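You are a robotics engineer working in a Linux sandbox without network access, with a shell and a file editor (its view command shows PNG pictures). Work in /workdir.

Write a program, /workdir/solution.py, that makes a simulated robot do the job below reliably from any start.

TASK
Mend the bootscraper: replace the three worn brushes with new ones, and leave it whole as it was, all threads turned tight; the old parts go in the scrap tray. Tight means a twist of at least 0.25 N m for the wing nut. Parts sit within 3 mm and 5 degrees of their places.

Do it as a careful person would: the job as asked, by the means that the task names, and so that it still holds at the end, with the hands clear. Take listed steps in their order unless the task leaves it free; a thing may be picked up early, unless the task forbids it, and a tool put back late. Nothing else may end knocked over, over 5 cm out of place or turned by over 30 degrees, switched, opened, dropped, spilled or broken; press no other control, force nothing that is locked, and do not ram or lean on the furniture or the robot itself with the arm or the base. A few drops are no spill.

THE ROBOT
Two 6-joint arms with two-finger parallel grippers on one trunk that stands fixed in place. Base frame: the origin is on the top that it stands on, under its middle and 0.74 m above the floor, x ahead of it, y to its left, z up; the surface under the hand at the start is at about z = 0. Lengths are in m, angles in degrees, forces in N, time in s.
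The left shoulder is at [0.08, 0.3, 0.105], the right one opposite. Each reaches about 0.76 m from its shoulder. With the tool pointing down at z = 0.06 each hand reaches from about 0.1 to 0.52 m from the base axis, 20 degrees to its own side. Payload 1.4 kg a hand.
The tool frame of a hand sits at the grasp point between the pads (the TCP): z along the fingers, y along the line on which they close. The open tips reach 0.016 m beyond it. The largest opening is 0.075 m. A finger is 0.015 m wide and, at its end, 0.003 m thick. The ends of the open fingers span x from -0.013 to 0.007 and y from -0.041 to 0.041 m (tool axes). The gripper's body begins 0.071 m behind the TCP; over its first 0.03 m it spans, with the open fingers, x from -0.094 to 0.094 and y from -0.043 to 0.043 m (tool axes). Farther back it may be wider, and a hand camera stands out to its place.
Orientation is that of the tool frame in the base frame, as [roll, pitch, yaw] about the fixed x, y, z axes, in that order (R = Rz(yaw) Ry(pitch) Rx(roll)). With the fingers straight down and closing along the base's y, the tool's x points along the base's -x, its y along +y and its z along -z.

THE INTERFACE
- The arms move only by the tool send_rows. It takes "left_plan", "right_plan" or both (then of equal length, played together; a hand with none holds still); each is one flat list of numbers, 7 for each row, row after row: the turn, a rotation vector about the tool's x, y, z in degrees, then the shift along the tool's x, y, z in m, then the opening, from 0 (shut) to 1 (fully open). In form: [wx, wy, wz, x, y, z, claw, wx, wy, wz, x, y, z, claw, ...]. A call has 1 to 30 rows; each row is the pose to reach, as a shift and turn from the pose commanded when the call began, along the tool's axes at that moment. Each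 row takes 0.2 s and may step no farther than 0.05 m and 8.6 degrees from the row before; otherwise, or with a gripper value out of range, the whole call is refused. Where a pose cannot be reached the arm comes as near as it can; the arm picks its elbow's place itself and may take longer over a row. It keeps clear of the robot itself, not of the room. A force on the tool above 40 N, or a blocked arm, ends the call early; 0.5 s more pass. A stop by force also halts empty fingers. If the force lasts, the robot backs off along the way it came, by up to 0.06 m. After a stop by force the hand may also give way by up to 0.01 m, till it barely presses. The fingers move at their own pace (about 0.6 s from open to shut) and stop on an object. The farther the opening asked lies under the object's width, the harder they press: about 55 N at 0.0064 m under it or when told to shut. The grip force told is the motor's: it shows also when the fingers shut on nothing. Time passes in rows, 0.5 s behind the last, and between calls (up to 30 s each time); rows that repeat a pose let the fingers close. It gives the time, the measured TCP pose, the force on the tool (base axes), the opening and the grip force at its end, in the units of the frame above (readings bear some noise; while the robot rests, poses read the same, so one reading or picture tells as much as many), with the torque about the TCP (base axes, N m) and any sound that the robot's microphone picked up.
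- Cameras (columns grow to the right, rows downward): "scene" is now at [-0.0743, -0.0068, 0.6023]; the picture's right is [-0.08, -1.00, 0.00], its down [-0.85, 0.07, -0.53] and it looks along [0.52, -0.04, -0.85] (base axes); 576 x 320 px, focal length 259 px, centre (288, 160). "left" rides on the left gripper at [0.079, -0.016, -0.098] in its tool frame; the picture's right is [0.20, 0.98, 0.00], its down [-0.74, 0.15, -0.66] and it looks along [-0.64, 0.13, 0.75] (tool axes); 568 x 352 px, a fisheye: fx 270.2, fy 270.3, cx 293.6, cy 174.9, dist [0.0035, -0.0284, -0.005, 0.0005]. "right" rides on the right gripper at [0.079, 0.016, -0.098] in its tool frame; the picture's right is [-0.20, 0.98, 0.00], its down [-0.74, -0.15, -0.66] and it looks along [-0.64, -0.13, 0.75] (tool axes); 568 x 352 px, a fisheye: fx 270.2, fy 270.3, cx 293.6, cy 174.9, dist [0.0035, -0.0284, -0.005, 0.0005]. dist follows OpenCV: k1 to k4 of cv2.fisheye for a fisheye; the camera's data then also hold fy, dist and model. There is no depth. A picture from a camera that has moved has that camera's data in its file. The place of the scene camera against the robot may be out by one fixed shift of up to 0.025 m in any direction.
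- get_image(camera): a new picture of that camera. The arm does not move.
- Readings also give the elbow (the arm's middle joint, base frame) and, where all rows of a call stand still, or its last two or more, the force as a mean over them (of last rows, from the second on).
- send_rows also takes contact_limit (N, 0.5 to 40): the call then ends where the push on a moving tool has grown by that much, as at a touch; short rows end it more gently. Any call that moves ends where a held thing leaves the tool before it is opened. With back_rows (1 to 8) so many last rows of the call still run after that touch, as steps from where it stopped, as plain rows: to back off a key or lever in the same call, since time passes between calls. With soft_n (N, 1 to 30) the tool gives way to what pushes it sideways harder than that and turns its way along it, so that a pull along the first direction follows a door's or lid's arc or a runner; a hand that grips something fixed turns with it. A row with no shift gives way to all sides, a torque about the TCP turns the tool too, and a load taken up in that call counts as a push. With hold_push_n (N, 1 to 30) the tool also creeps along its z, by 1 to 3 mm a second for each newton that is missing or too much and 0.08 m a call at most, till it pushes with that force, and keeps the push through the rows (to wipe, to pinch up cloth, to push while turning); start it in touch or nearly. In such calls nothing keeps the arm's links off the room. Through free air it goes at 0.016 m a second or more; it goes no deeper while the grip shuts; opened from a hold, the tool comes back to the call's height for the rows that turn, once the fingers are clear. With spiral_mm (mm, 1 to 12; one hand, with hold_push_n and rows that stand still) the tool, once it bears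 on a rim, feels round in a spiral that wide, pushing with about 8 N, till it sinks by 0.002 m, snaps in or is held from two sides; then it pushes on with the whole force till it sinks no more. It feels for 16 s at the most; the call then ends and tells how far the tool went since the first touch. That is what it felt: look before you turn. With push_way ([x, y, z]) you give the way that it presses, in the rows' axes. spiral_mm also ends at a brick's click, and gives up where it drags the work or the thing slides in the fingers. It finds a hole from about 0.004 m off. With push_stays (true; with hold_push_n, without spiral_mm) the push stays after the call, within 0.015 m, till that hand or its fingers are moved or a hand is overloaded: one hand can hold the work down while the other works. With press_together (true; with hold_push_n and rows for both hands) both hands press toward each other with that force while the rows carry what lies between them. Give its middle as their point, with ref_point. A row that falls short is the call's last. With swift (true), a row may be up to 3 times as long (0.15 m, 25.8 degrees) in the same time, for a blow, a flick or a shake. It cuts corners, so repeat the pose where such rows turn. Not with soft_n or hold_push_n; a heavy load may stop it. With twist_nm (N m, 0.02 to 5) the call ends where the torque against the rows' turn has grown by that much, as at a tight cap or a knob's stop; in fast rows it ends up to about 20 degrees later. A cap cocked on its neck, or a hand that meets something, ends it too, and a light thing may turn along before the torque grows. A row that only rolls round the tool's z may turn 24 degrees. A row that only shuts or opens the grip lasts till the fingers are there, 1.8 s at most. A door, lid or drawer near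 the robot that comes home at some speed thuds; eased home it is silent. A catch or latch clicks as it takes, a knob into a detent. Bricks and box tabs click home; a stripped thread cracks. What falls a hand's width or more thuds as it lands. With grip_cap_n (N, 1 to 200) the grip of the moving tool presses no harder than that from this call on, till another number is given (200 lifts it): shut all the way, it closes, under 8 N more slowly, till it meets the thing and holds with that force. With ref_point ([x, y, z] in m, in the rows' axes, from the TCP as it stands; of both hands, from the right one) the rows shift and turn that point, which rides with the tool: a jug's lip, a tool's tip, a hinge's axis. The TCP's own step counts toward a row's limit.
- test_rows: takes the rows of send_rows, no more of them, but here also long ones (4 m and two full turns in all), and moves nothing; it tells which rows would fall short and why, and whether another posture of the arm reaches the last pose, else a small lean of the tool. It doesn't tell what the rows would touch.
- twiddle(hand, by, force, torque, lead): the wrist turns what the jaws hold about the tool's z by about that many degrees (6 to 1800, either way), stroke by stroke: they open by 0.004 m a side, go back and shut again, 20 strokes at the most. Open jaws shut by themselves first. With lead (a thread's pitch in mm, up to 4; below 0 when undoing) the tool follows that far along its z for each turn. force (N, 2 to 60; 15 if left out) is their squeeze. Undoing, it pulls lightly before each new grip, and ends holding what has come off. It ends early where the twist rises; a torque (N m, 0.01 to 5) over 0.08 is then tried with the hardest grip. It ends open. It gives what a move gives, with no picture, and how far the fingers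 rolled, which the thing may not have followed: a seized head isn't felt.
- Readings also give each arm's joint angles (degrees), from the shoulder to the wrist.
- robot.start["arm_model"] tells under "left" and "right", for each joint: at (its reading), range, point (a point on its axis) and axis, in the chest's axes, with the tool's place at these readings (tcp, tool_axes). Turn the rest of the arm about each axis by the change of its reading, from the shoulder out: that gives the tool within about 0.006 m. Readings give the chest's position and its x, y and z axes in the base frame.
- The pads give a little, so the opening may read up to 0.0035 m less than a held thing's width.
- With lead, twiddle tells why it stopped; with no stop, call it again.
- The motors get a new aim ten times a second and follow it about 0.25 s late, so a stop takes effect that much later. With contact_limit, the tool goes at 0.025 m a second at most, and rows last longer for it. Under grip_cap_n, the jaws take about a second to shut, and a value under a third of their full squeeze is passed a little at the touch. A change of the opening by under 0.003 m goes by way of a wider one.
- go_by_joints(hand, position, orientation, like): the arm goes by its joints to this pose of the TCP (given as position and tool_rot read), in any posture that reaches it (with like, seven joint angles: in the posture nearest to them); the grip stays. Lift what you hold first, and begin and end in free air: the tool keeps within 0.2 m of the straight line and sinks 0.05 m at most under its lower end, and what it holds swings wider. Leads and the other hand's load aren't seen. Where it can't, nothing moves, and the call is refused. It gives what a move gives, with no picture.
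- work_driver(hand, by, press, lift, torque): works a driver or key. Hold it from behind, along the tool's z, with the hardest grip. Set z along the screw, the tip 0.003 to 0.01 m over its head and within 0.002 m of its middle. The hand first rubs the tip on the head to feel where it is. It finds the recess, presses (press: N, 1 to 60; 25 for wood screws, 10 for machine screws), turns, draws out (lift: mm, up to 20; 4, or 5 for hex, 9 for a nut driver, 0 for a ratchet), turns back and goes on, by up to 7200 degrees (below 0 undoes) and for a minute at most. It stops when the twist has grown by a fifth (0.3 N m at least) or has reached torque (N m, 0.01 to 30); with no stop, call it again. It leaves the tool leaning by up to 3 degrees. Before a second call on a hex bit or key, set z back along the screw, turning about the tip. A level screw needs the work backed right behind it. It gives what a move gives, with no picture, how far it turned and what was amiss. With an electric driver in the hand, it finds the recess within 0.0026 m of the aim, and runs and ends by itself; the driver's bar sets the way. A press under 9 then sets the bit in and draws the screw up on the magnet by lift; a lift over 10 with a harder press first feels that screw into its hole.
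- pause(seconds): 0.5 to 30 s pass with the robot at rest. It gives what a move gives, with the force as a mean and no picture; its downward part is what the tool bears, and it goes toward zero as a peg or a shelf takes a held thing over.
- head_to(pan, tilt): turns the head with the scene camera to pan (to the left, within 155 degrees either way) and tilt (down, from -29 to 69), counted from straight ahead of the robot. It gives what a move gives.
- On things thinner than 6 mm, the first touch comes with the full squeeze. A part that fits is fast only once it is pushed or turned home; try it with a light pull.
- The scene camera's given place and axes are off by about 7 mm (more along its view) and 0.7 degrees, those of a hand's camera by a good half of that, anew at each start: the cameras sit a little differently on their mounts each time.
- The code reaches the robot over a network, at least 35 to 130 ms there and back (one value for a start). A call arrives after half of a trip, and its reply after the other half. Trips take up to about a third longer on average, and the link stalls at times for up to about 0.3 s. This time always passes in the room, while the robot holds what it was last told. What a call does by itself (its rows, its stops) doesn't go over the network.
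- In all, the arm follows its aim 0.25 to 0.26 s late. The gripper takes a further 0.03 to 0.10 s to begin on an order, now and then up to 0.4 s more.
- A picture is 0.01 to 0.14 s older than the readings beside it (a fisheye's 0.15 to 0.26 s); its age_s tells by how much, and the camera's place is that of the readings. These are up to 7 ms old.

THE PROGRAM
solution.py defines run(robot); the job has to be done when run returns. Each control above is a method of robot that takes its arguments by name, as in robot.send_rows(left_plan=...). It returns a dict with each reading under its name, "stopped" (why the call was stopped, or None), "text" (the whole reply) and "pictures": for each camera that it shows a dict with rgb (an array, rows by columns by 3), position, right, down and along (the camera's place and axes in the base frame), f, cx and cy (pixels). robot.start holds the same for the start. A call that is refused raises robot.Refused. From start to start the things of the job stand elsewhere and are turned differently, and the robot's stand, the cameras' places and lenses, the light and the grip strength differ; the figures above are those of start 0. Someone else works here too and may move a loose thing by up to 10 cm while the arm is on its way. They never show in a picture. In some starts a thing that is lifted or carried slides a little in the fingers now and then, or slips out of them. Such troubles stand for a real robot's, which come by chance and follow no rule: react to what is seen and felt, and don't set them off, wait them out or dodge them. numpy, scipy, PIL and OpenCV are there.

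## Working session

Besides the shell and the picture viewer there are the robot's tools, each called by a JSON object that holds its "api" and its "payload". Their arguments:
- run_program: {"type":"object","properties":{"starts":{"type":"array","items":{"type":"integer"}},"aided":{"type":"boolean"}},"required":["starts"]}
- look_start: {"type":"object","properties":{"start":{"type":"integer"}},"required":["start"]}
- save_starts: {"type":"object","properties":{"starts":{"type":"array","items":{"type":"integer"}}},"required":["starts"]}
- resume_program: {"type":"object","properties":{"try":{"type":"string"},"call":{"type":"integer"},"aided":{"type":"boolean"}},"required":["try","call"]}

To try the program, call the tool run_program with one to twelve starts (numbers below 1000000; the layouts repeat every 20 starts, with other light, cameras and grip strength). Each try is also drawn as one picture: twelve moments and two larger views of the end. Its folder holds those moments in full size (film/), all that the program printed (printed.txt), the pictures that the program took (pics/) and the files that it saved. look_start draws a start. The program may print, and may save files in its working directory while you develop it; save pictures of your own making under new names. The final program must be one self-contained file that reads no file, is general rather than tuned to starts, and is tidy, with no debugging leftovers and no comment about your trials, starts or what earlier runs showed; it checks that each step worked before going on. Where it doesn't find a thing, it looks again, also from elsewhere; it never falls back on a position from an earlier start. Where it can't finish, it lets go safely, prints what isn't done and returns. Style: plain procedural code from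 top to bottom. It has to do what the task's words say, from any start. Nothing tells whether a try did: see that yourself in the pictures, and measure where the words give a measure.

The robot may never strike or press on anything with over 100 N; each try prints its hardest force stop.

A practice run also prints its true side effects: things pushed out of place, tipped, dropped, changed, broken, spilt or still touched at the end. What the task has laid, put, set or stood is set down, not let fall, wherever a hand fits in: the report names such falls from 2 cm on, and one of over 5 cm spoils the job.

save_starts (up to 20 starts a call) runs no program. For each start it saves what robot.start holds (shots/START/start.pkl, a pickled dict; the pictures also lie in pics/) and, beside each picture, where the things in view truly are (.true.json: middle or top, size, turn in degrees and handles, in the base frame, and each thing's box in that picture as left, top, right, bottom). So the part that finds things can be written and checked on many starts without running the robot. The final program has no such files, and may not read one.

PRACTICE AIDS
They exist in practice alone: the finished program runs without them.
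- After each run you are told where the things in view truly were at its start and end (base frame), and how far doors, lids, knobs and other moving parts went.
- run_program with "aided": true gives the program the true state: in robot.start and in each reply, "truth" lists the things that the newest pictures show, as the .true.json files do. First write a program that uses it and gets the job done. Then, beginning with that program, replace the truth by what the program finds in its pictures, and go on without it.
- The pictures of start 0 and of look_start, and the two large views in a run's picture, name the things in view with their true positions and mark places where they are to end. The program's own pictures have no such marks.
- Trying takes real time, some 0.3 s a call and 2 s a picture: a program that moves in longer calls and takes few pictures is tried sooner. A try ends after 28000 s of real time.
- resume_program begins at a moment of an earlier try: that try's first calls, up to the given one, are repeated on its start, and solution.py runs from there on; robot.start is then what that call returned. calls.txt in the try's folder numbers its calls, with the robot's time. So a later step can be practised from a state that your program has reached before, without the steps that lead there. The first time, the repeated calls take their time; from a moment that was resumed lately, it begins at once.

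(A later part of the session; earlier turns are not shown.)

{"api": "run_program", "payload": {"starts": [256,259,240,253,241,246,249,250,251,254,257,258]}}

```text
start 256: the program ran to its end; ended at 1046 s after 684 calls; force stops 0; side effects: none; picture: runs/032_start256/film.png
truly, at the start (base frame, m): green sole brush middle [0.148, 0.157, 0.019], turned -179.0 degrees; green sole brush middle [0.3, 0.303, 0.019], turned -87.0 degrees; green sole brush middle [0.53, 0.236, 0.019], turned 52.0 degrees; black side brush middle [0.385, -0.022, 0.054], turned 90.0 degrees; black side brush middle [0.385, -0.193, 0.054], turned -90.0 degrees; wing nut middle [0.385, -0.006, 0.097], turned -90.0 degrees; wing nut middle [0.385, -0.209, 0.097], turned -90.0 degrees; worn brush middle [0.323, -0.108, 0.027], turned -90.0 degrees; worn brush middle [0.385, -0.108, 0.027], turned -90.0 degrees; worn brush middle [0.447, -0.108, 0.027], turned -90.0 degrees; scrap top [0.395, -0.408, 0.004], turned -90.0 degrees; scrap tray middle [0.395, -0.408, 0.018], turned -90.0 degrees; bootscraper base middle [0.385, -0.108, 0.05], turned -90.0 degrees; leaflet middle [0.634, -0.127, 0.133], turned -89.0 degrees
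truly, at the end (base frame, m): green sole brush middle [0.447, -0.107, 0.027], turned 90.0 degrees; green sole brush middle [0.385, -0.107, 0.027], turned -90.0 degrees; green sole brush middle [0.323, -0.108, 0.027], turned -90.0 degrees; black side brush middle [0.386, -0.021, 0.054], turned 90.0 degrees; black side brush middle [0.385, -0.193, 0.054], turned -90.0 degrees; wing nut middle [0.385, -0.006, 0.097], turned -152.0 degrees; wing nut middle [0.385, -0.21, 0.097], turned 178.0 degrees; worn brush middle [0.397, -0.467, 0.023], turned -180.0 degrees; worn brush middle [0.397, -0.406, 0.023], turned -180.0 degrees; worn brush middle [0.397, -0.343, 0.023], turned 180.0 degrees; scrap top [0.395, -0.407, 0.004], turned -90.0 degrees; scrap tray middle [0.395, -0.407, 0.018], turned -90.0 degrees; bootscraper base middle [0.385, -0.108, 0.05], turned -90.0 degrees
Done: the new brushes are in, both wing nuts are tight, and the worn brushes are in the tray.

start 259: the program ran to its end; ended at 1057 s after 687 calls; force stops 0; side effects: none; picture: runs/032_start259/film.png
truly, at the start (base frame, m): green sole brush middle [0.183, 0.159, 0.019], turned 107.0 degrees; green sole brush middle [0.355, 0.212, 0.019], turned -68.0 degrees; green sole brush middle [0.532, 0.23, 0.019], turned -171.0 degrees; black side brush middle [0.335, -0.022, 0.054], turned 90.0 degrees; black side brush middle [0.335, -0.193, 0.054], turned -90.0 degrees; wing nut middle [0.335, -0.006, 0.097], turned -90.0 degrees; wing nut middle [0.335, -0.209, 0.097], turned -90.0 degrees; worn brush middle [0.273, -0.108, 0.027], turned -90.0 degrees; worn brush middle [0.335, -0.108, 0.027], turned -90.0 degrees; worn brush middle [0.397, -0.108, 0.027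], turned -90.0 degrees; scrap top [0.345, -0.408, 0.004], turned -90.0 degrees; scrap tray middle [0.345, -0.408, 0.018], turned -90.0 degrees; bootscraper base middle [0.335, -0.108, 0.05], turned -90.0 degrees; leaflet middle [0.573, -0.125, 0.133], turned -88.0 degrees
truly, at the end (base frame, m): green sole brush middle [0.397, -0.108, 0.027], turned -90.0 degrees; green sole brush middle [0.335, -0.107, 0.027], turned 90.0 degrees; green sole brush middle [0.272, -0.108, 0.027], turned 90.0 degrees; black side brush middle [0.334, -0.021, 0.054], turned 90.0 degrees; black side brush middle [0.334, -0.193, 0.054], turned -90.0 degrees; wing nut middle [0.335, -0.006, 0.097], turned -150.0 degrees; wing nut middle [0.335, -0.21, 0.097], turned -179.0 degrees; worn brush middle [0.349, -0.466, 0.023], turned -180.0 degrees; worn brush middle [0.347, -0.406, 0.023], turned -180.0 degrees; worn brush middle [0.347, -0.344, 0.023], turned -180.0 degrees; scrap top [0.345, -0.408, 0.004], turned -90.0 degrees; scrap tray middle [0.345, -0.408, 0.018], turned -90.0 degrees; bootscraper base middle [0.335, -0.108, 0.05], turned -90.0 degrees
Trying again: a brush has been moved near the spot for the new brush 2
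Done: the new brushes are in, both wing nuts are tight, and the worn brushes are in the tray.

start 240: the program ran to its end; ended at 1049 s after 686 calls; force stops 0; side effects: none; picture: runs/032_start240/film.png
truly, at the start (base frame, m): green sole brush middle [0.144, 0.125, 0.019], turned -178.0 degrees; green sole brush middle [0.315, 0.211, 0.019], turned -88.0 degrees; green sole brush middle [0.505, 0.229, 0.019], turned 151.0 degrees; black side brush middle [0.385, -0.022, 0.054], turned 90.0 degrees; black side brush middle [0.385, -0.193, 0.054], turned -90.0 degrees; wing nut middle [0.385, -0.006, 0.097], turned -90.0 degrees; wing nut middle [0.385, -0.209, 0.097], turned -90.0 degrees; worn brush middle [0.323, -0.108, 0.027], turned -90.0 degrees; worn brush middle [0.385, -0.108, 0.027], turned -90.0 degrees; worn brush middle [0.447, -0.108, 0.027], turned -90.0 degrees; scrap top [0.395, -0.408, 0.004], turned -90.0 degrees; scrap tray middle [0.395, -0.408, 0.018], turned -90.0 degrees; bootscraper base middle [0.385, -0.108, 0.05], turned -90.0 degrees; leaflet middle [0.639, -0.107, 0.133], turned -90.0 degrees
truly, at the end (base frame, m): green sole brush middle [0.447, -0.107, 0.027], turned 90.0 degrees; green sole brush middle [0.385, -0.107, 0.027], turned -90.0 degrees; green sole brush middle [0.323, -0.107, 0.027], turned 90.0 degrees; black side brush middle [0.385, -0.021, 0.054], turned 90.0 degrees; black side brush middle [0.384, -0.193, 0.054], turned -90.0 degrees; wing nut middle [0.385, -0.006, 0.097], turned 27.0 degrees; wing nut middle [0.385, -0.21, 0.097], turned 179.0 degrees; worn brush middle [0.397, -0.466, 0.023], turned -180.0 degrees; worn brush middle [0.396, -0.406, 0.023], turned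 -180.0 degrees; worn brush middle [0.397, -0.343, 0.023], turned 180.0 degrees; scrap top [0.395, -0.408, 0.004], turned -90.0 degrees; scrap tray middle [0.395, -0.408, 0.018], turned -90.0 degrees; bootscraper base middle [0.385, -0.108, 0.05], turned -90.0 degrees
Done: the new brushes are in, both wing nuts are tight, and the worn brushes are in the tray.

start 253: the program ran to its end; ended at 1158 s after 744 calls; force stops 0; side effects: none; picture: runs/032_start253/film.png
truly, at the start (base frame, m): green sole brush middle [0.146, 0.113, 0.019], turned -61.0 degrees; green sole brush middle [0.42, 0.172, 0.019], turned 80.0 degrees; green sole brush middle [0.644, 0.198, 0.019], turned -62.0 degrees; black side brush middle [0.385, -0.022, 0.054], turned 90.0 degrees; black side brush middle [0.385, -0.193, 0.054], turned -90.0 degrees; wing nut middle [0.385, -0.006, 0.097], turned -90.0 degrees; wing nut middle [0.385, -0.209, 0.097], turned -90.0 degrees; worn brush middle [0.323, -0.108, 0.027], turned -90.0 degrees; worn brush middle [0.385, -0.108, 0.027], turned -90.0 degrees; worn brush middle [0.447, -0.108, 0.027], turned -90.0 degrees; scrap top [0.395, -0.408, 0.004], turned -90.0 degrees; scrap tray middle [0.395, -0.408, 0.018], turned -90.0 degrees; bootscraper base middle [0.385, -0.108, 0.05], turned -90.0 degrees; leaflet middle [0.64, -0.129, 0.133], turned -91.0 degrees
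truly, at the end (base frame, m): green sole brush middle [0.446, -0.107, 0.027], turned -90.0 degrees; green sole brush middle [0.385, -0.107, 0.027], turned 90.0 degrees; green sole brush middle [0.322, -0.107, 0.027], turned -90.0 degrees; black side brush middle [0.385, -0.021, 0.054], turned 90.0 degrees; black side brush middle [0.385, -0.193, 0.054], turned -90.0 degrees; wing nut middle [0.385, -0.006, 0.097], turned -154.0 degrees; wing nut middle [0.385, -0.21, 0.097], turned 180.0 degrees; worn brush middle [0.395, -0.469, 0.023], turned 180.0 degrees; worn brush middle [0.395, -0.406, 0.023], turned 179.0 degrees; worn brush middle [0.394, -0.344, 0.023], turned 180.0 degrees; scrap top [0.395, -0.407, 0.004], turned -90.0 degrees; scrap tray middle [0.395, -0.407, 0.018], turned -90.0 degrees; bootscraper base middle [0.385, -0.108, 0.05], turned -90.0 degrees
Trying again: the right side brush was not at its place
Done: the new brushes are in, both wing nuts are tight, and the worn brushes are in the tray.

start 241: the program ran to its end; ended at 1051 s after 704 calls; force stops 0; side effects: none; picture: runs/032_start241/film.png
truly, at the start (base frame, m): green sole brush middle [0.21, 0.168, 0.019], turned 160.0 degrees; green sole brush middle [0.374, 0.199, 0.019], turned -98.0 degrees; green sole brush middle [0.578, 0.259, 0.019], turned -163.0 degrees; black side brush middle [0.385, -0.022, 0.054], turned 90.0 degrees; black side brush middle [0.385, -0.193, 0.054], turned -90.0 degrees; wing nut middle [0.385, -0.006, 0.097], turned -90.0 degrees; wing nut middle [0.385, -0.209, 0.097], turned -90.0 degrees; worn brush middle [0.323, -0.108, 0.027], turned -90.0 degrees; worn brush middle [0.385, -0.108, 0.027], turned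 -90.0 degrees; worn brush middle [0.447, -0.108, 0.027], turned -90.0 degrees; scrap top [0.395, -0.408, 0.004], turned -90.0 degrees; scrap tray middle [0.395, -0.408, 0.018], turned -90.0 degrees; bootscraper base middle [0.385, -0.108, 0.05], turned -90.0 degrees; leaflet middle [0.639, -0.126, 0.133], turned -88.0 degrees
truly, at the end (base frame, m): green sole brush middle [0.447, -0.107, 0.027], turned -90.0 degrees; green sole brush middle [0.385, -0.107, 0.027], turned 90.0 degrees; green sole brush middle [0.323, -0.107, 0.027], turned 90.0 degrees; black side brush middle [0.385, -0.022, 0.054], turned 90.0 degrees; black side brush middle [0.385, -0.193, 0.054], turned -90.0 degrees; wing nut middle [0.385, -0.006, 0.097], turned -162.0 degrees; wing nut middle [0.385, -0.21, 0.097], turned -179.0 degrees; worn brush middle [0.395, -0.466, 0.023], turned -180.0 degrees; worn brush middle [0.394, -0.405, 0.023], turned 180.0 degrees; worn brush middle [0.395, -0.343, 0.023], turned 180.0 degrees; scrap top [0.395, -0.407, 0.004], turned -90.0 degrees; scrap tray middle [0.395, -0.407, 0.018], turned -90.0 degrees; bootscraper base middle [0.385, -0.108, 0.05], turned -90.0 degrees
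Trying again: the new brush 2 has been moved
Trying again: the new brush 2 was not at its place
Done: the new brushes are in, both wing nuts are tight, and the worn brushes are in the tray.

start 246: the program ran to its end; ended at 1344 s after 923 calls; force stops 0; side effects: none; picture: runs/032_start246/film.png
truly, at the start (base frame, m): green sole brush middle [0.377, 0.13, 0.019], turned 6.0 degrees; green sole brush middle [0.267, 0.269, 0.019], turned -177.0 degrees; green sole brush middle [0.479, 0.266, 0.019], turned -40.0 degrees; black side brush middle [0.385, -0.022, 0.054], turned 90.0 degrees; black side brush middle [0.385, -0.193, 0.054], turned -90.0 degrees; wing nut middle [0.385, -0.006, 0.097], turned -90.0 degrees; wing nut middle [0.385, -0.209, 0.097], turned -90.0 degrees; worn brush middle [0.323, -0.108, 0.027], turned -90.0 degrees; worn brush middle [0.385, -0.108, 0.027], turned -90.0 degrees; worn brush middle [0.447, -0.108, 0.027], turned -90.0 degrees; scrap top [0.395, -0.408, 0.004], turned -90.0 degrees; scrap tray middle [0.395, -0.408, 0.018], turned -90.0 degrees; bootscraper base middle [0.385, -0.108, 0.05], turned -90.0 degrees; leaflet middle [0.633, -0.169, 0.133], turned -91.0 degrees
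truly, at the end (base frame, m): green sole brush middle [0.385, -0.108, 0.027], turned 90.0 degrees; green sole brush middle [0.447, -0.108, 0.027], turned 90.0 degrees; green sole brush middle [0.323, -0.107, 0.027], turned -90.0 degrees; black side brush middle [0.385, -0.022, 0.054], turned 90.0 degrees; black side brush middle [0.385, -0.193, 0.054], turned -90.0 degrees; wing nut middle [0.385, -0.006, 0.097], turned -153.0 degrees; wing nut middle [0.385, -0.21, 0.097], turned -175.0 degrees; worn brush middle [0.399, -0.463, 0.023], turned 180.0 degrees; worn brush middle [0.394, -0.405, 0.023], turned 180.0 degrees; worn brush middle [0.395, -0.343, 0.023], turned 180.0 degrees; scrap top [0.395, -0.408, 0.004], turned -90.0 degrees; scrap tray middle [0.395, -0.408, 0.018], turned -90.0 degrees; bootscraper base middle [0.385, -0.108, 0.05], turned -90.0 degrees
Trying again: the right side brush slipped out of the fingers
Trying again: the worn brush 1 has shifted in the fingers
Trying again: the new brush 2 has shifted in the fingers
Trying again: the left wing nut did not go down into its place
Trying again: the left wing nut cannot be gripped on its stud
Done: the new brushes are in, both wing nuts are tight, and the worn brushes are in the tray.

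start 249: the program ran to its end; ended at 1144 s after 796 calls; force stops 0; side effects: none; picture: runs/032_start249/film.png
truly, at the start (base frame, m): green sole brush middle [0.247, 0.24, 0.019], turned -34.0 degrees; green sole brush middle [0.392, 0.241, 0.019], turned -85.0 degrees; green sole brush middle [0.539, 0.33, 0.019], turned -97.0 degrees; black side brush middle [0.385, 0.078, 0.054], turned 90.0 degrees; black side brush middle [0.385, -0.093, 0.054], turned -90.0 degrees; wing nut middle [0.385, 0.094, 0.097], turned -90.0 degrees; wing nut middle [0.385, -0.109, 0.097], turned -90.0 degrees; worn brush middle [0.323, -0.008, 0.027], turned -90.0 degrees; worn brush middle [0.385, -0.008, 0.027], turned -90.0 degrees; worn brush middle [0.447, -0.008, 0.027], turned -90.0 degrees; scrap top [0.395, -0.308, 0.004], turned -90.0 degrees; scrap tray middle [0.395, -0.308, 0.018], turned -90.0 degrees; bootscraper base middle [0.385, -0.008, 0.05], turned -90.0 degrees; leaflet middle [0.646, -0.028, 0.133], turned -91.0 degrees
truly, at the end (base frame, m): green sole brush middle [0.447, -0.007, 0.027], turned -90.0 degrees; green sole brush middle [0.385, -0.008, 0.027], turned -90.0 degrees; green sole brush middle [0.323, -0.008, 0.027], turned -90.0 degrees; black side brush middle [0.385, 0.079, 0.054], turned 90.0 degrees; black side brush middle [0.385, -0.094, 0.054], turned -90.0 degrees; wing nut middle [0.385, 0.095, 0.097], turned -54.0 degrees; wing nut middle [0.385, -0.109, 0.097], turned -164.0 degrees; worn brush middle [0.394, -0.366, 0.023], turned -180.0 degrees; worn brush middle [0.392, -0.305, 0.023], turned 180.0 degrees; worn brush middle [0.399, -0.244, 0.023], turned -180.0 degrees; scrap top [0.395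, -0.308, 0.004], turned -90.0 degrees; scrap tray middle [0.395, -0.308, 0.018], turned -90.0 degrees; table tennis ball middle [0.115, -0.788, 0.028], turned 90.0 degrees; drinks bottle middle [0.38, -0.798, 0.077], turned -90.0 degrees; kit caddy middle [0.28, -0.842, 0.023], turned -90.0 degrees; table tennis ball middle [0.115, -0.858, 0.028], turned 90.0 degrees
Trying again: the worn brush 2 has shifted in the fingers
Trying again: the worn brush 2 slipped out of the fingers
Trying again: the new brush 2 slipped out of the fingers
Trying again: the new brush 3 did not go down into its place
Trying again: the left side brush was not at its place
Done: the new brushes are in, both wing nuts are tight, and the worn brushes are in the tray.

start 250: the program ran to its end; ended at 1038 s after 682 calls; force stops 1, the hardest at 40 N; side effects: none; picture: runs/032_start250/film.png
truly, at the start (base frame, m): green sole brush middle [0.325, 0.164, 0.019], turned -93.0 degrees; green sole brush middle [0.429, 0.221, 0.019], turned -76.0 degrees; green sole brush middle [0.144, 0.126, 0.019], turned 106.0 degrees; black side brush middle [0.385, -0.022, 0.054], turned 90.0 degrees; black side brush middle [0.385, -0.193, 0.054], turned -90.0 degrees; wing nut middle [0.385, -0.006, 0.097], turned -90.0 degrees; wing nut middle [0.385, -0.209, 0.097], turned -90.0 degrees; worn brush middle [0.323, -0.108, 0.027], turned -90.0 degrees; worn brush middle [0.385, -0.108, 0.027], turned -90.0 degrees; worn brush middle [0.447, -0.108, 0.027], turned -90.0 degrees; scrap top [0.395, -0.408, 0.004], turned -90.0 degrees; scrap tray middle [0.395, -0.408, 0.018], turned -90.0 degrees; bootscraper base middle [0.385, -0.108, 0.05], turned -90.0 degrees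; leaflet middle [0.632, -0.072, 0.133], turned -93.0 degrees
truly, at the end (base frame, m): green sole brush middle [0.385, -0.107, 0.027], turned -90.0 degrees; green sole brush middle [0.323, -0.108, 0.027], turned -90.0 degrees; green sole brush middle [0.447, -0.107, 0.027], turned 90.0 degrees; black side brush middle [0.385, -0.021, 0.054], turned 90.0 degrees; black side brush middle [0.385, -0.194, 0.054], turned -90.0 degrees; wing nut middle [0.385, -0.006, 0.097], turned -150.0 degrees; wing nut middle [0.385, -0.21, 0.097], turned -2.0 degrees; worn brush middle [0.396, -0.468, 0.023], turned -180.0 degrees; worn brush middle [0.395, -0.406, 0.023], turned 180.0 degrees; worn brush middle [0.395, -0.344, 0.023], turned 180.0 degrees; scrap top [0.395, -0.41, 0.004], turned -90.0 degrees; scrap tray middle [0.395, -0.41, 0.018], turned -90.0 degrees; bootscraper base middle [0.385, -0.108, 0.05], turned -90.0 degrees
Done: the new brushes are in, both wing nuts are tight, and the worn brushes are in the tray.

start 251: the program ran to its end; ended at 1000 s after 686 calls; force stops 0; side effects: none; picture: runs/032_start251/film.png
truly, at the start (base frame, m): green sole brush middle [0.342, 0.247, 0.019], turned -86.0 degrees; green sole brush middle [0.434, 0.274, 0.019], turned 109.0 degrees; green sole brush middle [0.229, 0.257, 0.019], turned 78.0 degrees; black side brush middle [0.385, 0.078, 0.054], turned 90.0 degrees; black side brush middle [0.385, -0.093, 0.054], turned -90.0 degrees; wing nut middle [0.385, 0.094, 0.097], turned -90.0 degrees; wing nut middle [0.385, -0.109, 0.097], turned -90.0 degrees; worn brush middle [0.323, -0.008, 0.027], turned -90.0 degrees; worn brush middle [0.385, -0.008, 0.027], turned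 -90.0 degrees; worn brush middle [0.447, -0.008, 0.027], turned -90.0 degrees; scrap top [0.395, -0.308, 0.004], turned -90.0 degrees; scrap tray middle [0.395, -0.308, 0.018], turned -90.0 degrees; bootscraper base middle [0.385, -0.008, 0.05], turned -90.0 degrees; leaflet middle [0.629, 0.047, 0.133], turned -86.0 degrees
truly, at the end (base frame, m): green sole brush middle [0.385, -0.007, 0.027], turned -90.0 degrees; green sole brush middle [0.323, -0.007, 0.027], turned 90.0 degrees; green sole brush middle [0.447, -0.007, 0.027], turned 90.0 degrees; black side brush middle [0.386, 0.079, 0.054], turned 90.0 degrees; black side brush middle [0.385, -0.093, 0.054], turned -90.0 degrees; wing nut middle [0.385, 0.095, 0.097], turned -50.0 degrees; wing nut middle [0.385, -0.109, 0.097], turned -172.0 degrees; worn brush middle [0.395, -0.364, 0.023], turned -180.0 degrees; worn brush middle [0.395, -0.304, 0.023], turned 180.0 degrees; worn brush middle [0.397, -0.243, 0.023], turned 179.0 degrees; scrap top [0.395, -0.305, 0.004], turned -90.0 degrees; scrap tray middle [0.395, -0.305, 0.018], turned -90.0 degrees; table tennis ball middle [0.115, -0.788, 0.028], turned 90.0 degrees; drinks bottle middle [0.38, -0.798, 0.077], turned -90.0 degrees; kit caddy middle [0.28, -0.842, 0.023], turned -90.0 degrees; table tennis ball middle [0.115, -0.858, 0.028], turned 90.0 degrees
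Trying again: the new brush 1 has shifted in the fingers
Done: the new brushes are in, both wing nuts are tight, and the worn brushes are in the tray.

start 254: the program ran to its end; ended at 1063 s after 656 calls; force stops 0; side effects: none; picture: runs/032_start254/film.png
truly, at the start (base frame, m): green sole brush middle [0.195, 0.166, 0.019], turned 55.0 degrees; green sole brush middle [0.343, 0.154, 0.019], turned -96.0 degrees; green sole brush middle [0.528, 0.107, 0.019], turned -17.0 degrees; black side brush middle [0.385, -0.022, 0.054], turned 90.0 degrees; black side brush middle [0.385, -0.193, 0.054], turned -90.0 degrees; wing nut middle [0.385, -0.006, 0.097], turned -90.0 degrees; wing nut middle [0.385, -0.209, 0.097], turned -90.0 degrees; worn brush middle [0.323, -0.108, 0.027], turned -90.0 degrees; worn brush middle [0.385, -0.108, 0.027], turned -90.0 degrees; worn brush middle [0.447, -0.108, 0.027], turned -90.0 degrees; scrap top [0.395, -0.408, 0.004], turned -90.0 degrees; scrap tray middle [0.395, -0.408, 0.018], turned -90.0 degrees; bootscraper base middle [0.385, -0.108, 0.05], turned -90.0 degrees; leaflet middle [0.632, -0.217, 0.133], turned -89.0 degrees
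truly, at the end (base frame, m): green sole brush middle [0.447, -0.107, 0.027], turned -90.0 degrees; green sole brush middle [0.385, -0.107, 0.027], turned -90.0 degrees; green sole brush middle [0.323, -0.108, 0.027], turned -90.0 degrees; black side brush middle [0.384, -0.022, 0.054], turned 90.0 degrees; black side brush middle [0.385, -0.194, 0.054], turned -90.0 degrees; wing nut middle [0.385, -0.006, 0.097], turned -150.0 degrees; wing nut middle [0.385, -0.21, 0.097], turned 178.0 degrees; worn brush middle [0.397, -0.469, 0.023], turned -180.0 degrees; worn brush middle [0.395, -0.406, 0.023], turned 179.0 degrees; worn brush middle [0.398, -0.345, 0.023], turned -180.0 degrees; scrap top [0.395, -0.411, 0.004], turned -90.0 degrees; scrap tray middle [0.395, -0.411, 0.018], turned -90.0 degrees; bootscraper base middle [0.385, -0.108, 0.05], turned -90.0 degrees
Done: the new brushes are in, both wing nuts are tight, and the worn brushes are in the tray.

start 257: the program ran to its end; ended at 1028 s after 695 calls; force stops 0; side effects: none; picture: runs/032_start257/film.png
truly, at the start (base frame, m): green sole brush middle [0.164, 0.212, 0.019], turned 80.0 degrees; green sole brush middle [0.382, 0.364, 0.019], turned 83.0 degrees; green sole brush middle [0.55, 0.295, 0.019], turned 132.0 degrees; black side brush middle [0.335, 0.028, 0.054], turned 90.0 degrees; black side brush middle [0.335, -0.143, 0.054], turned -90.0 degrees; wing nut middle [0.335, 0.044, 0.097], turned -90.0 degrees; wing nut middle [0.335, -0.159, 0.097], turned -90.0 degrees; worn brush middle [0.273, -0.058, 0.027], turned -90.0 degrees; worn brush middle [0.335, -0.058, 0.027], turned -90.0 degrees; worn brush middle [0.397, -0.058, 0.027], turned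 -90.0 degrees; scrap top [0.345, -0.358, 0.004], turned -90.0 degrees; scrap tray middle [0.345, -0.358, 0.018], turned -90.0 degrees; bootscraper base middle [0.335, -0.058, 0.05], turned -90.0 degrees; leaflet middle [0.589, -0.057, 0.133], turned -90.0 degrees
truly, at the end (base frame, m): green sole brush middle [0.397, -0.058, 0.027], turned 90.0 degrees; green sole brush middle [0.335, -0.058, 0.027], turned -90.0 degrees; green sole brush middle [0.273, -0.057, 0.027], turned 90.0 degrees; black side brush middle [0.335, 0.029, 0.054], turned 90.0 degrees; black side brush middle [0.334, -0.144, 0.054], turned -90.0 degrees; wing nut middle [0.335, 0.044, 0.097], turned -57.0 degrees; wing nut middle [0.335, -0.16, 0.097], turned -169.0 degrees; worn brush middle [0.343, -0.417, 0.023], turned 180.0 degrees; worn brush middle [0.343, -0.356, 0.023], turned -180.0 degrees; worn brush middle [0.346, -0.295, 0.023], turned -180.0 degrees; scrap top [0.345, -0.358, 0.004], turned -90.0 degrees; scrap tray middle [0.345, -0.358, 0.018], turned -90.0 degrees; bootscraper base middle [0.335, -0.058, 0.05], turned -90.0 degrees; drinks bottle middle [0.33, -0.848, 0.077], turned -90.0 degrees; table tennis ball middle [0.065, -0.838, 0.028], turned 90.0 degrees
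Trying again: the left side brush slipped out of the fingers
Done: the new brushes are in, both wing nuts are tight, and the worn brushes are in the tray.

start 258: the program ran to its end; ended at 1037 s after 660 calls; force stops 0; side effects: none; picture: runs/032_start258/film.png
truly, at the start (base frame, m): green sole brush middle [0.179, 0.181, 0.019], turned 34.0 degrees; green sole brush middle [0.327, 0.219, 0.019], turned -103.0 degrees; green sole brush middle [0.463, 0.331, 0.019], turned -66.0 degrees; black side brush middle [0.335, 0.028, 0.054], turned 90.0 degrees; black side brush middle [0.335, -0.143, 0.054], turned -90.0 degrees; wing nut middle [0.335, 0.044, 0.097], turned -90.0 degrees; wing nut middle [0.335, -0.159, 0.097], turned -90.0 degrees; worn brush middle [0.273, -0.058, 0.027], turned -90.0 degrees; worn brush middle [0.335, -0.058, 0.027], turned -90.0 degrees; worn brush middle [0.397, -0.058, 0.027], turned -90.0 degrees; scrap top [0.345, -0.358, 0.004], turned -90.0 degrees; scrap tray middle [0.345, -0.358, 0.018], turned -90.0 degrees; bootscraper base middle [0.335, -0.058, 0.05], turned -90.0 degrees; leaflet middle [0.577, -0.025, 0.133], turned -87.0 degrees
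truly, at the end (base frame, m): green sole brush middle [0.397, -0.058, 0.027], turned -90.0 degrees; green sole brush middle [0.336, -0.058, 0.027], turned 90.0 degrees; green sole brush middle [0.273, -0.058, 0.027], turned -90.0 degrees; black side brush middle [0.335, 0.029, 0.054], turned 90.0 degrees; black side brush middle [0.334, -0.144, 0.054], turned -90.0 degrees; wing nut middle [0.335, 0.044, 0.097], turned -64.0 degrees; wing nut middle [0.335, -0.16, 0.097], turned -170.0 degrees; worn brush middle [0.344, -0.416, 0.023], turned 180.0 degrees; worn brush middle [0.345, -0.356, 0.023], turned -180.0 degrees; worn brush middle [0.347, -0.294, 0.023], turned -180.0 degrees; scrap top [0.345, -0.358, 0.004], turned -90.0 degrees; scrap tray middle [0.345, -0.358, 0.018], turned -90.0 degrees; bootscraper base middle [0.335, -0.058, 0.05], turned -90.0 degrees; drinks bottle middle [0.33, -0.848, 0.077], turned -90.0 degrees; table tennis ball middle [0.065, -0.838, 0.028], turned 90.0 degrees
Trying again: the left wing nut was not at its place
Done: the new brushes are in, both wing nuts are tight, and the worn brushes are in the tray.
```

View /workdir/runs/032_start246/film.png

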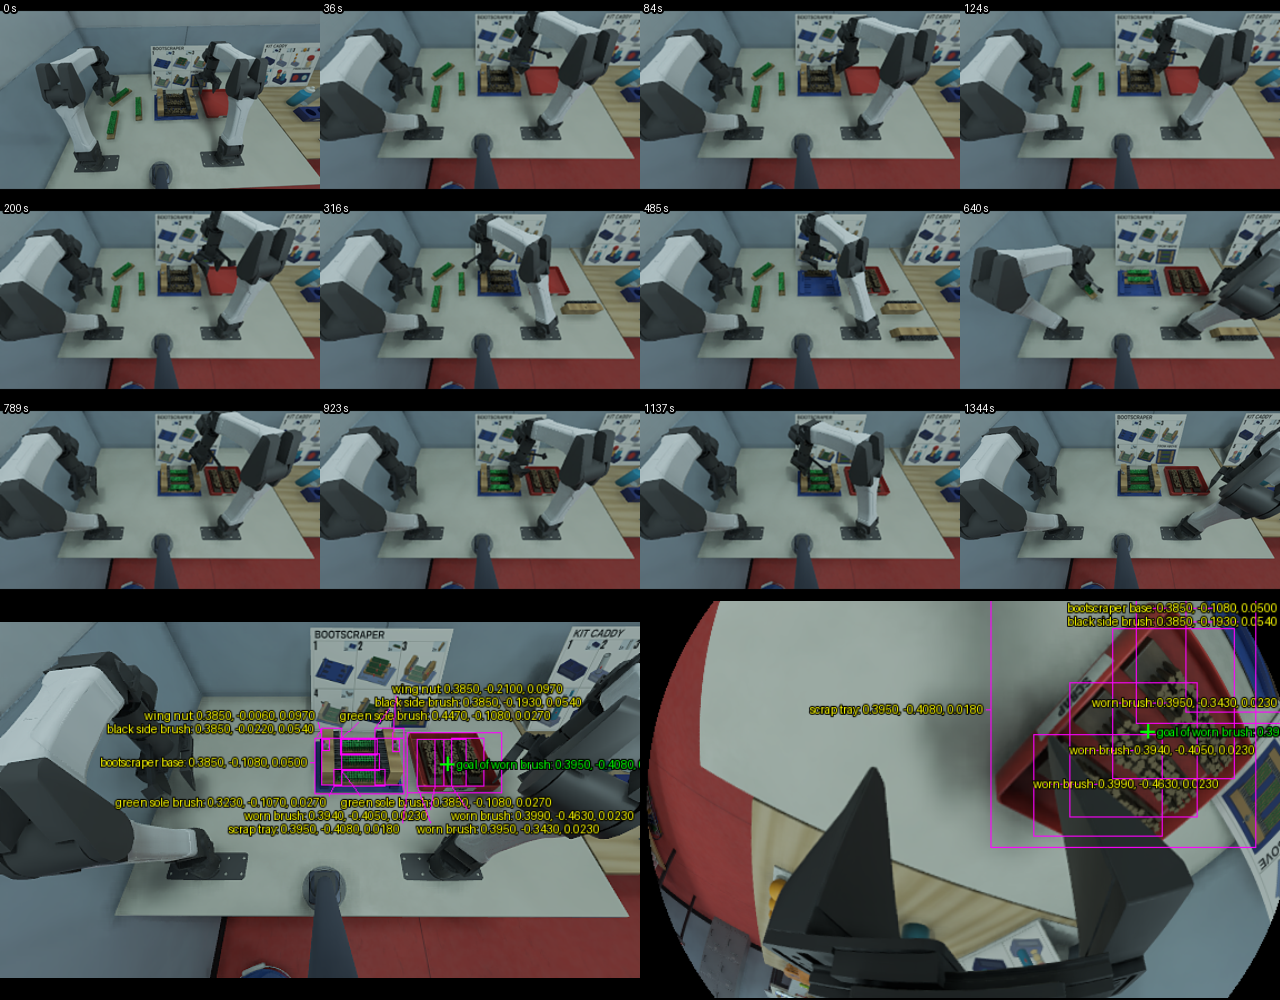

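View /workdir/runs/032_start249/film.png

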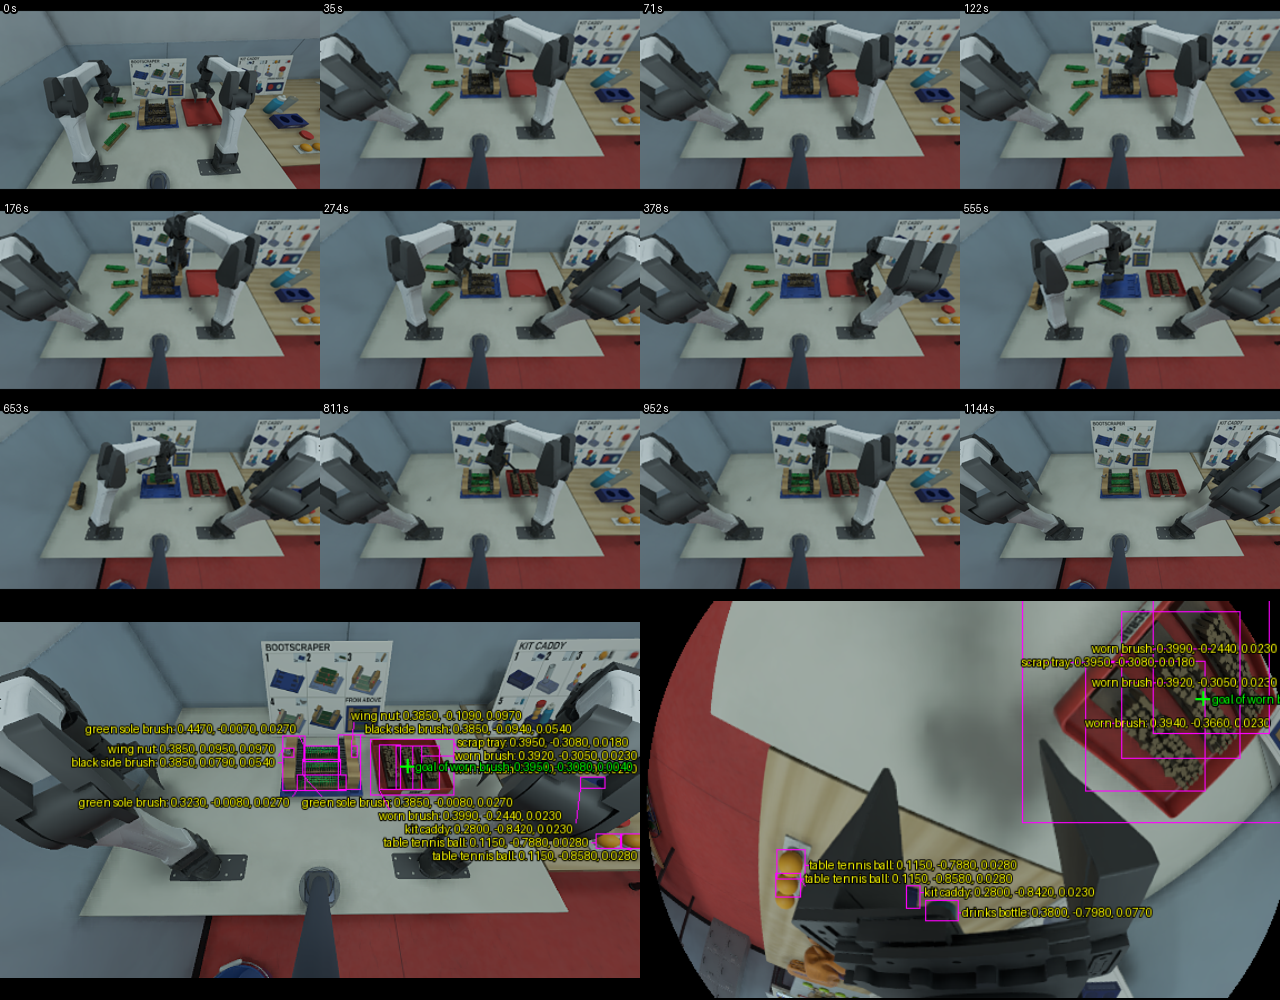

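```bash
cd /workdir/runs/032_start250; ls; grep -n -i "force\|stop" calls.txt | cut -c1-260 | head -20; head -3 calls.txt | cut -c1-300; cat /workdir/dev/ev.sh; cmp /workdir/solution.py /workdir/dev/fin.py && echo same; mkdir -p /workdir/dev/old/v18; cp /workdir/solution.py /workdir/dev/old/v18/fin_run032.py
```

```text
calls.txt
film
film.png
pics
printed.txt
solution.py
1 1.3 s head_to
2 1.3 s get_image
3 3.0 s head_to
#!/bin/bash
# ev.sh run from-pattern to-pattern
awk -v a="$2" -v b="$3" '$0~a{f=1} f&&b!=""&&$0~b{exit} f' /workdir/runs/$1/log.txt | grep -E "${4:-STEP|GRIP|PARK|STAND|INSPECT|FOUND|TROUBLE|sunk|short|LATER|NOT DONE}" | sed 's/base \[.*//; s/lag \[[^]]*\]//; s/  */ /g; s/ the / /g' | cut -c1-${5:-130} | awk '/^ (sunk|short)/{printf "%s",$0; s=1; next} {if(s) print ""; s=0; print}'
same
```

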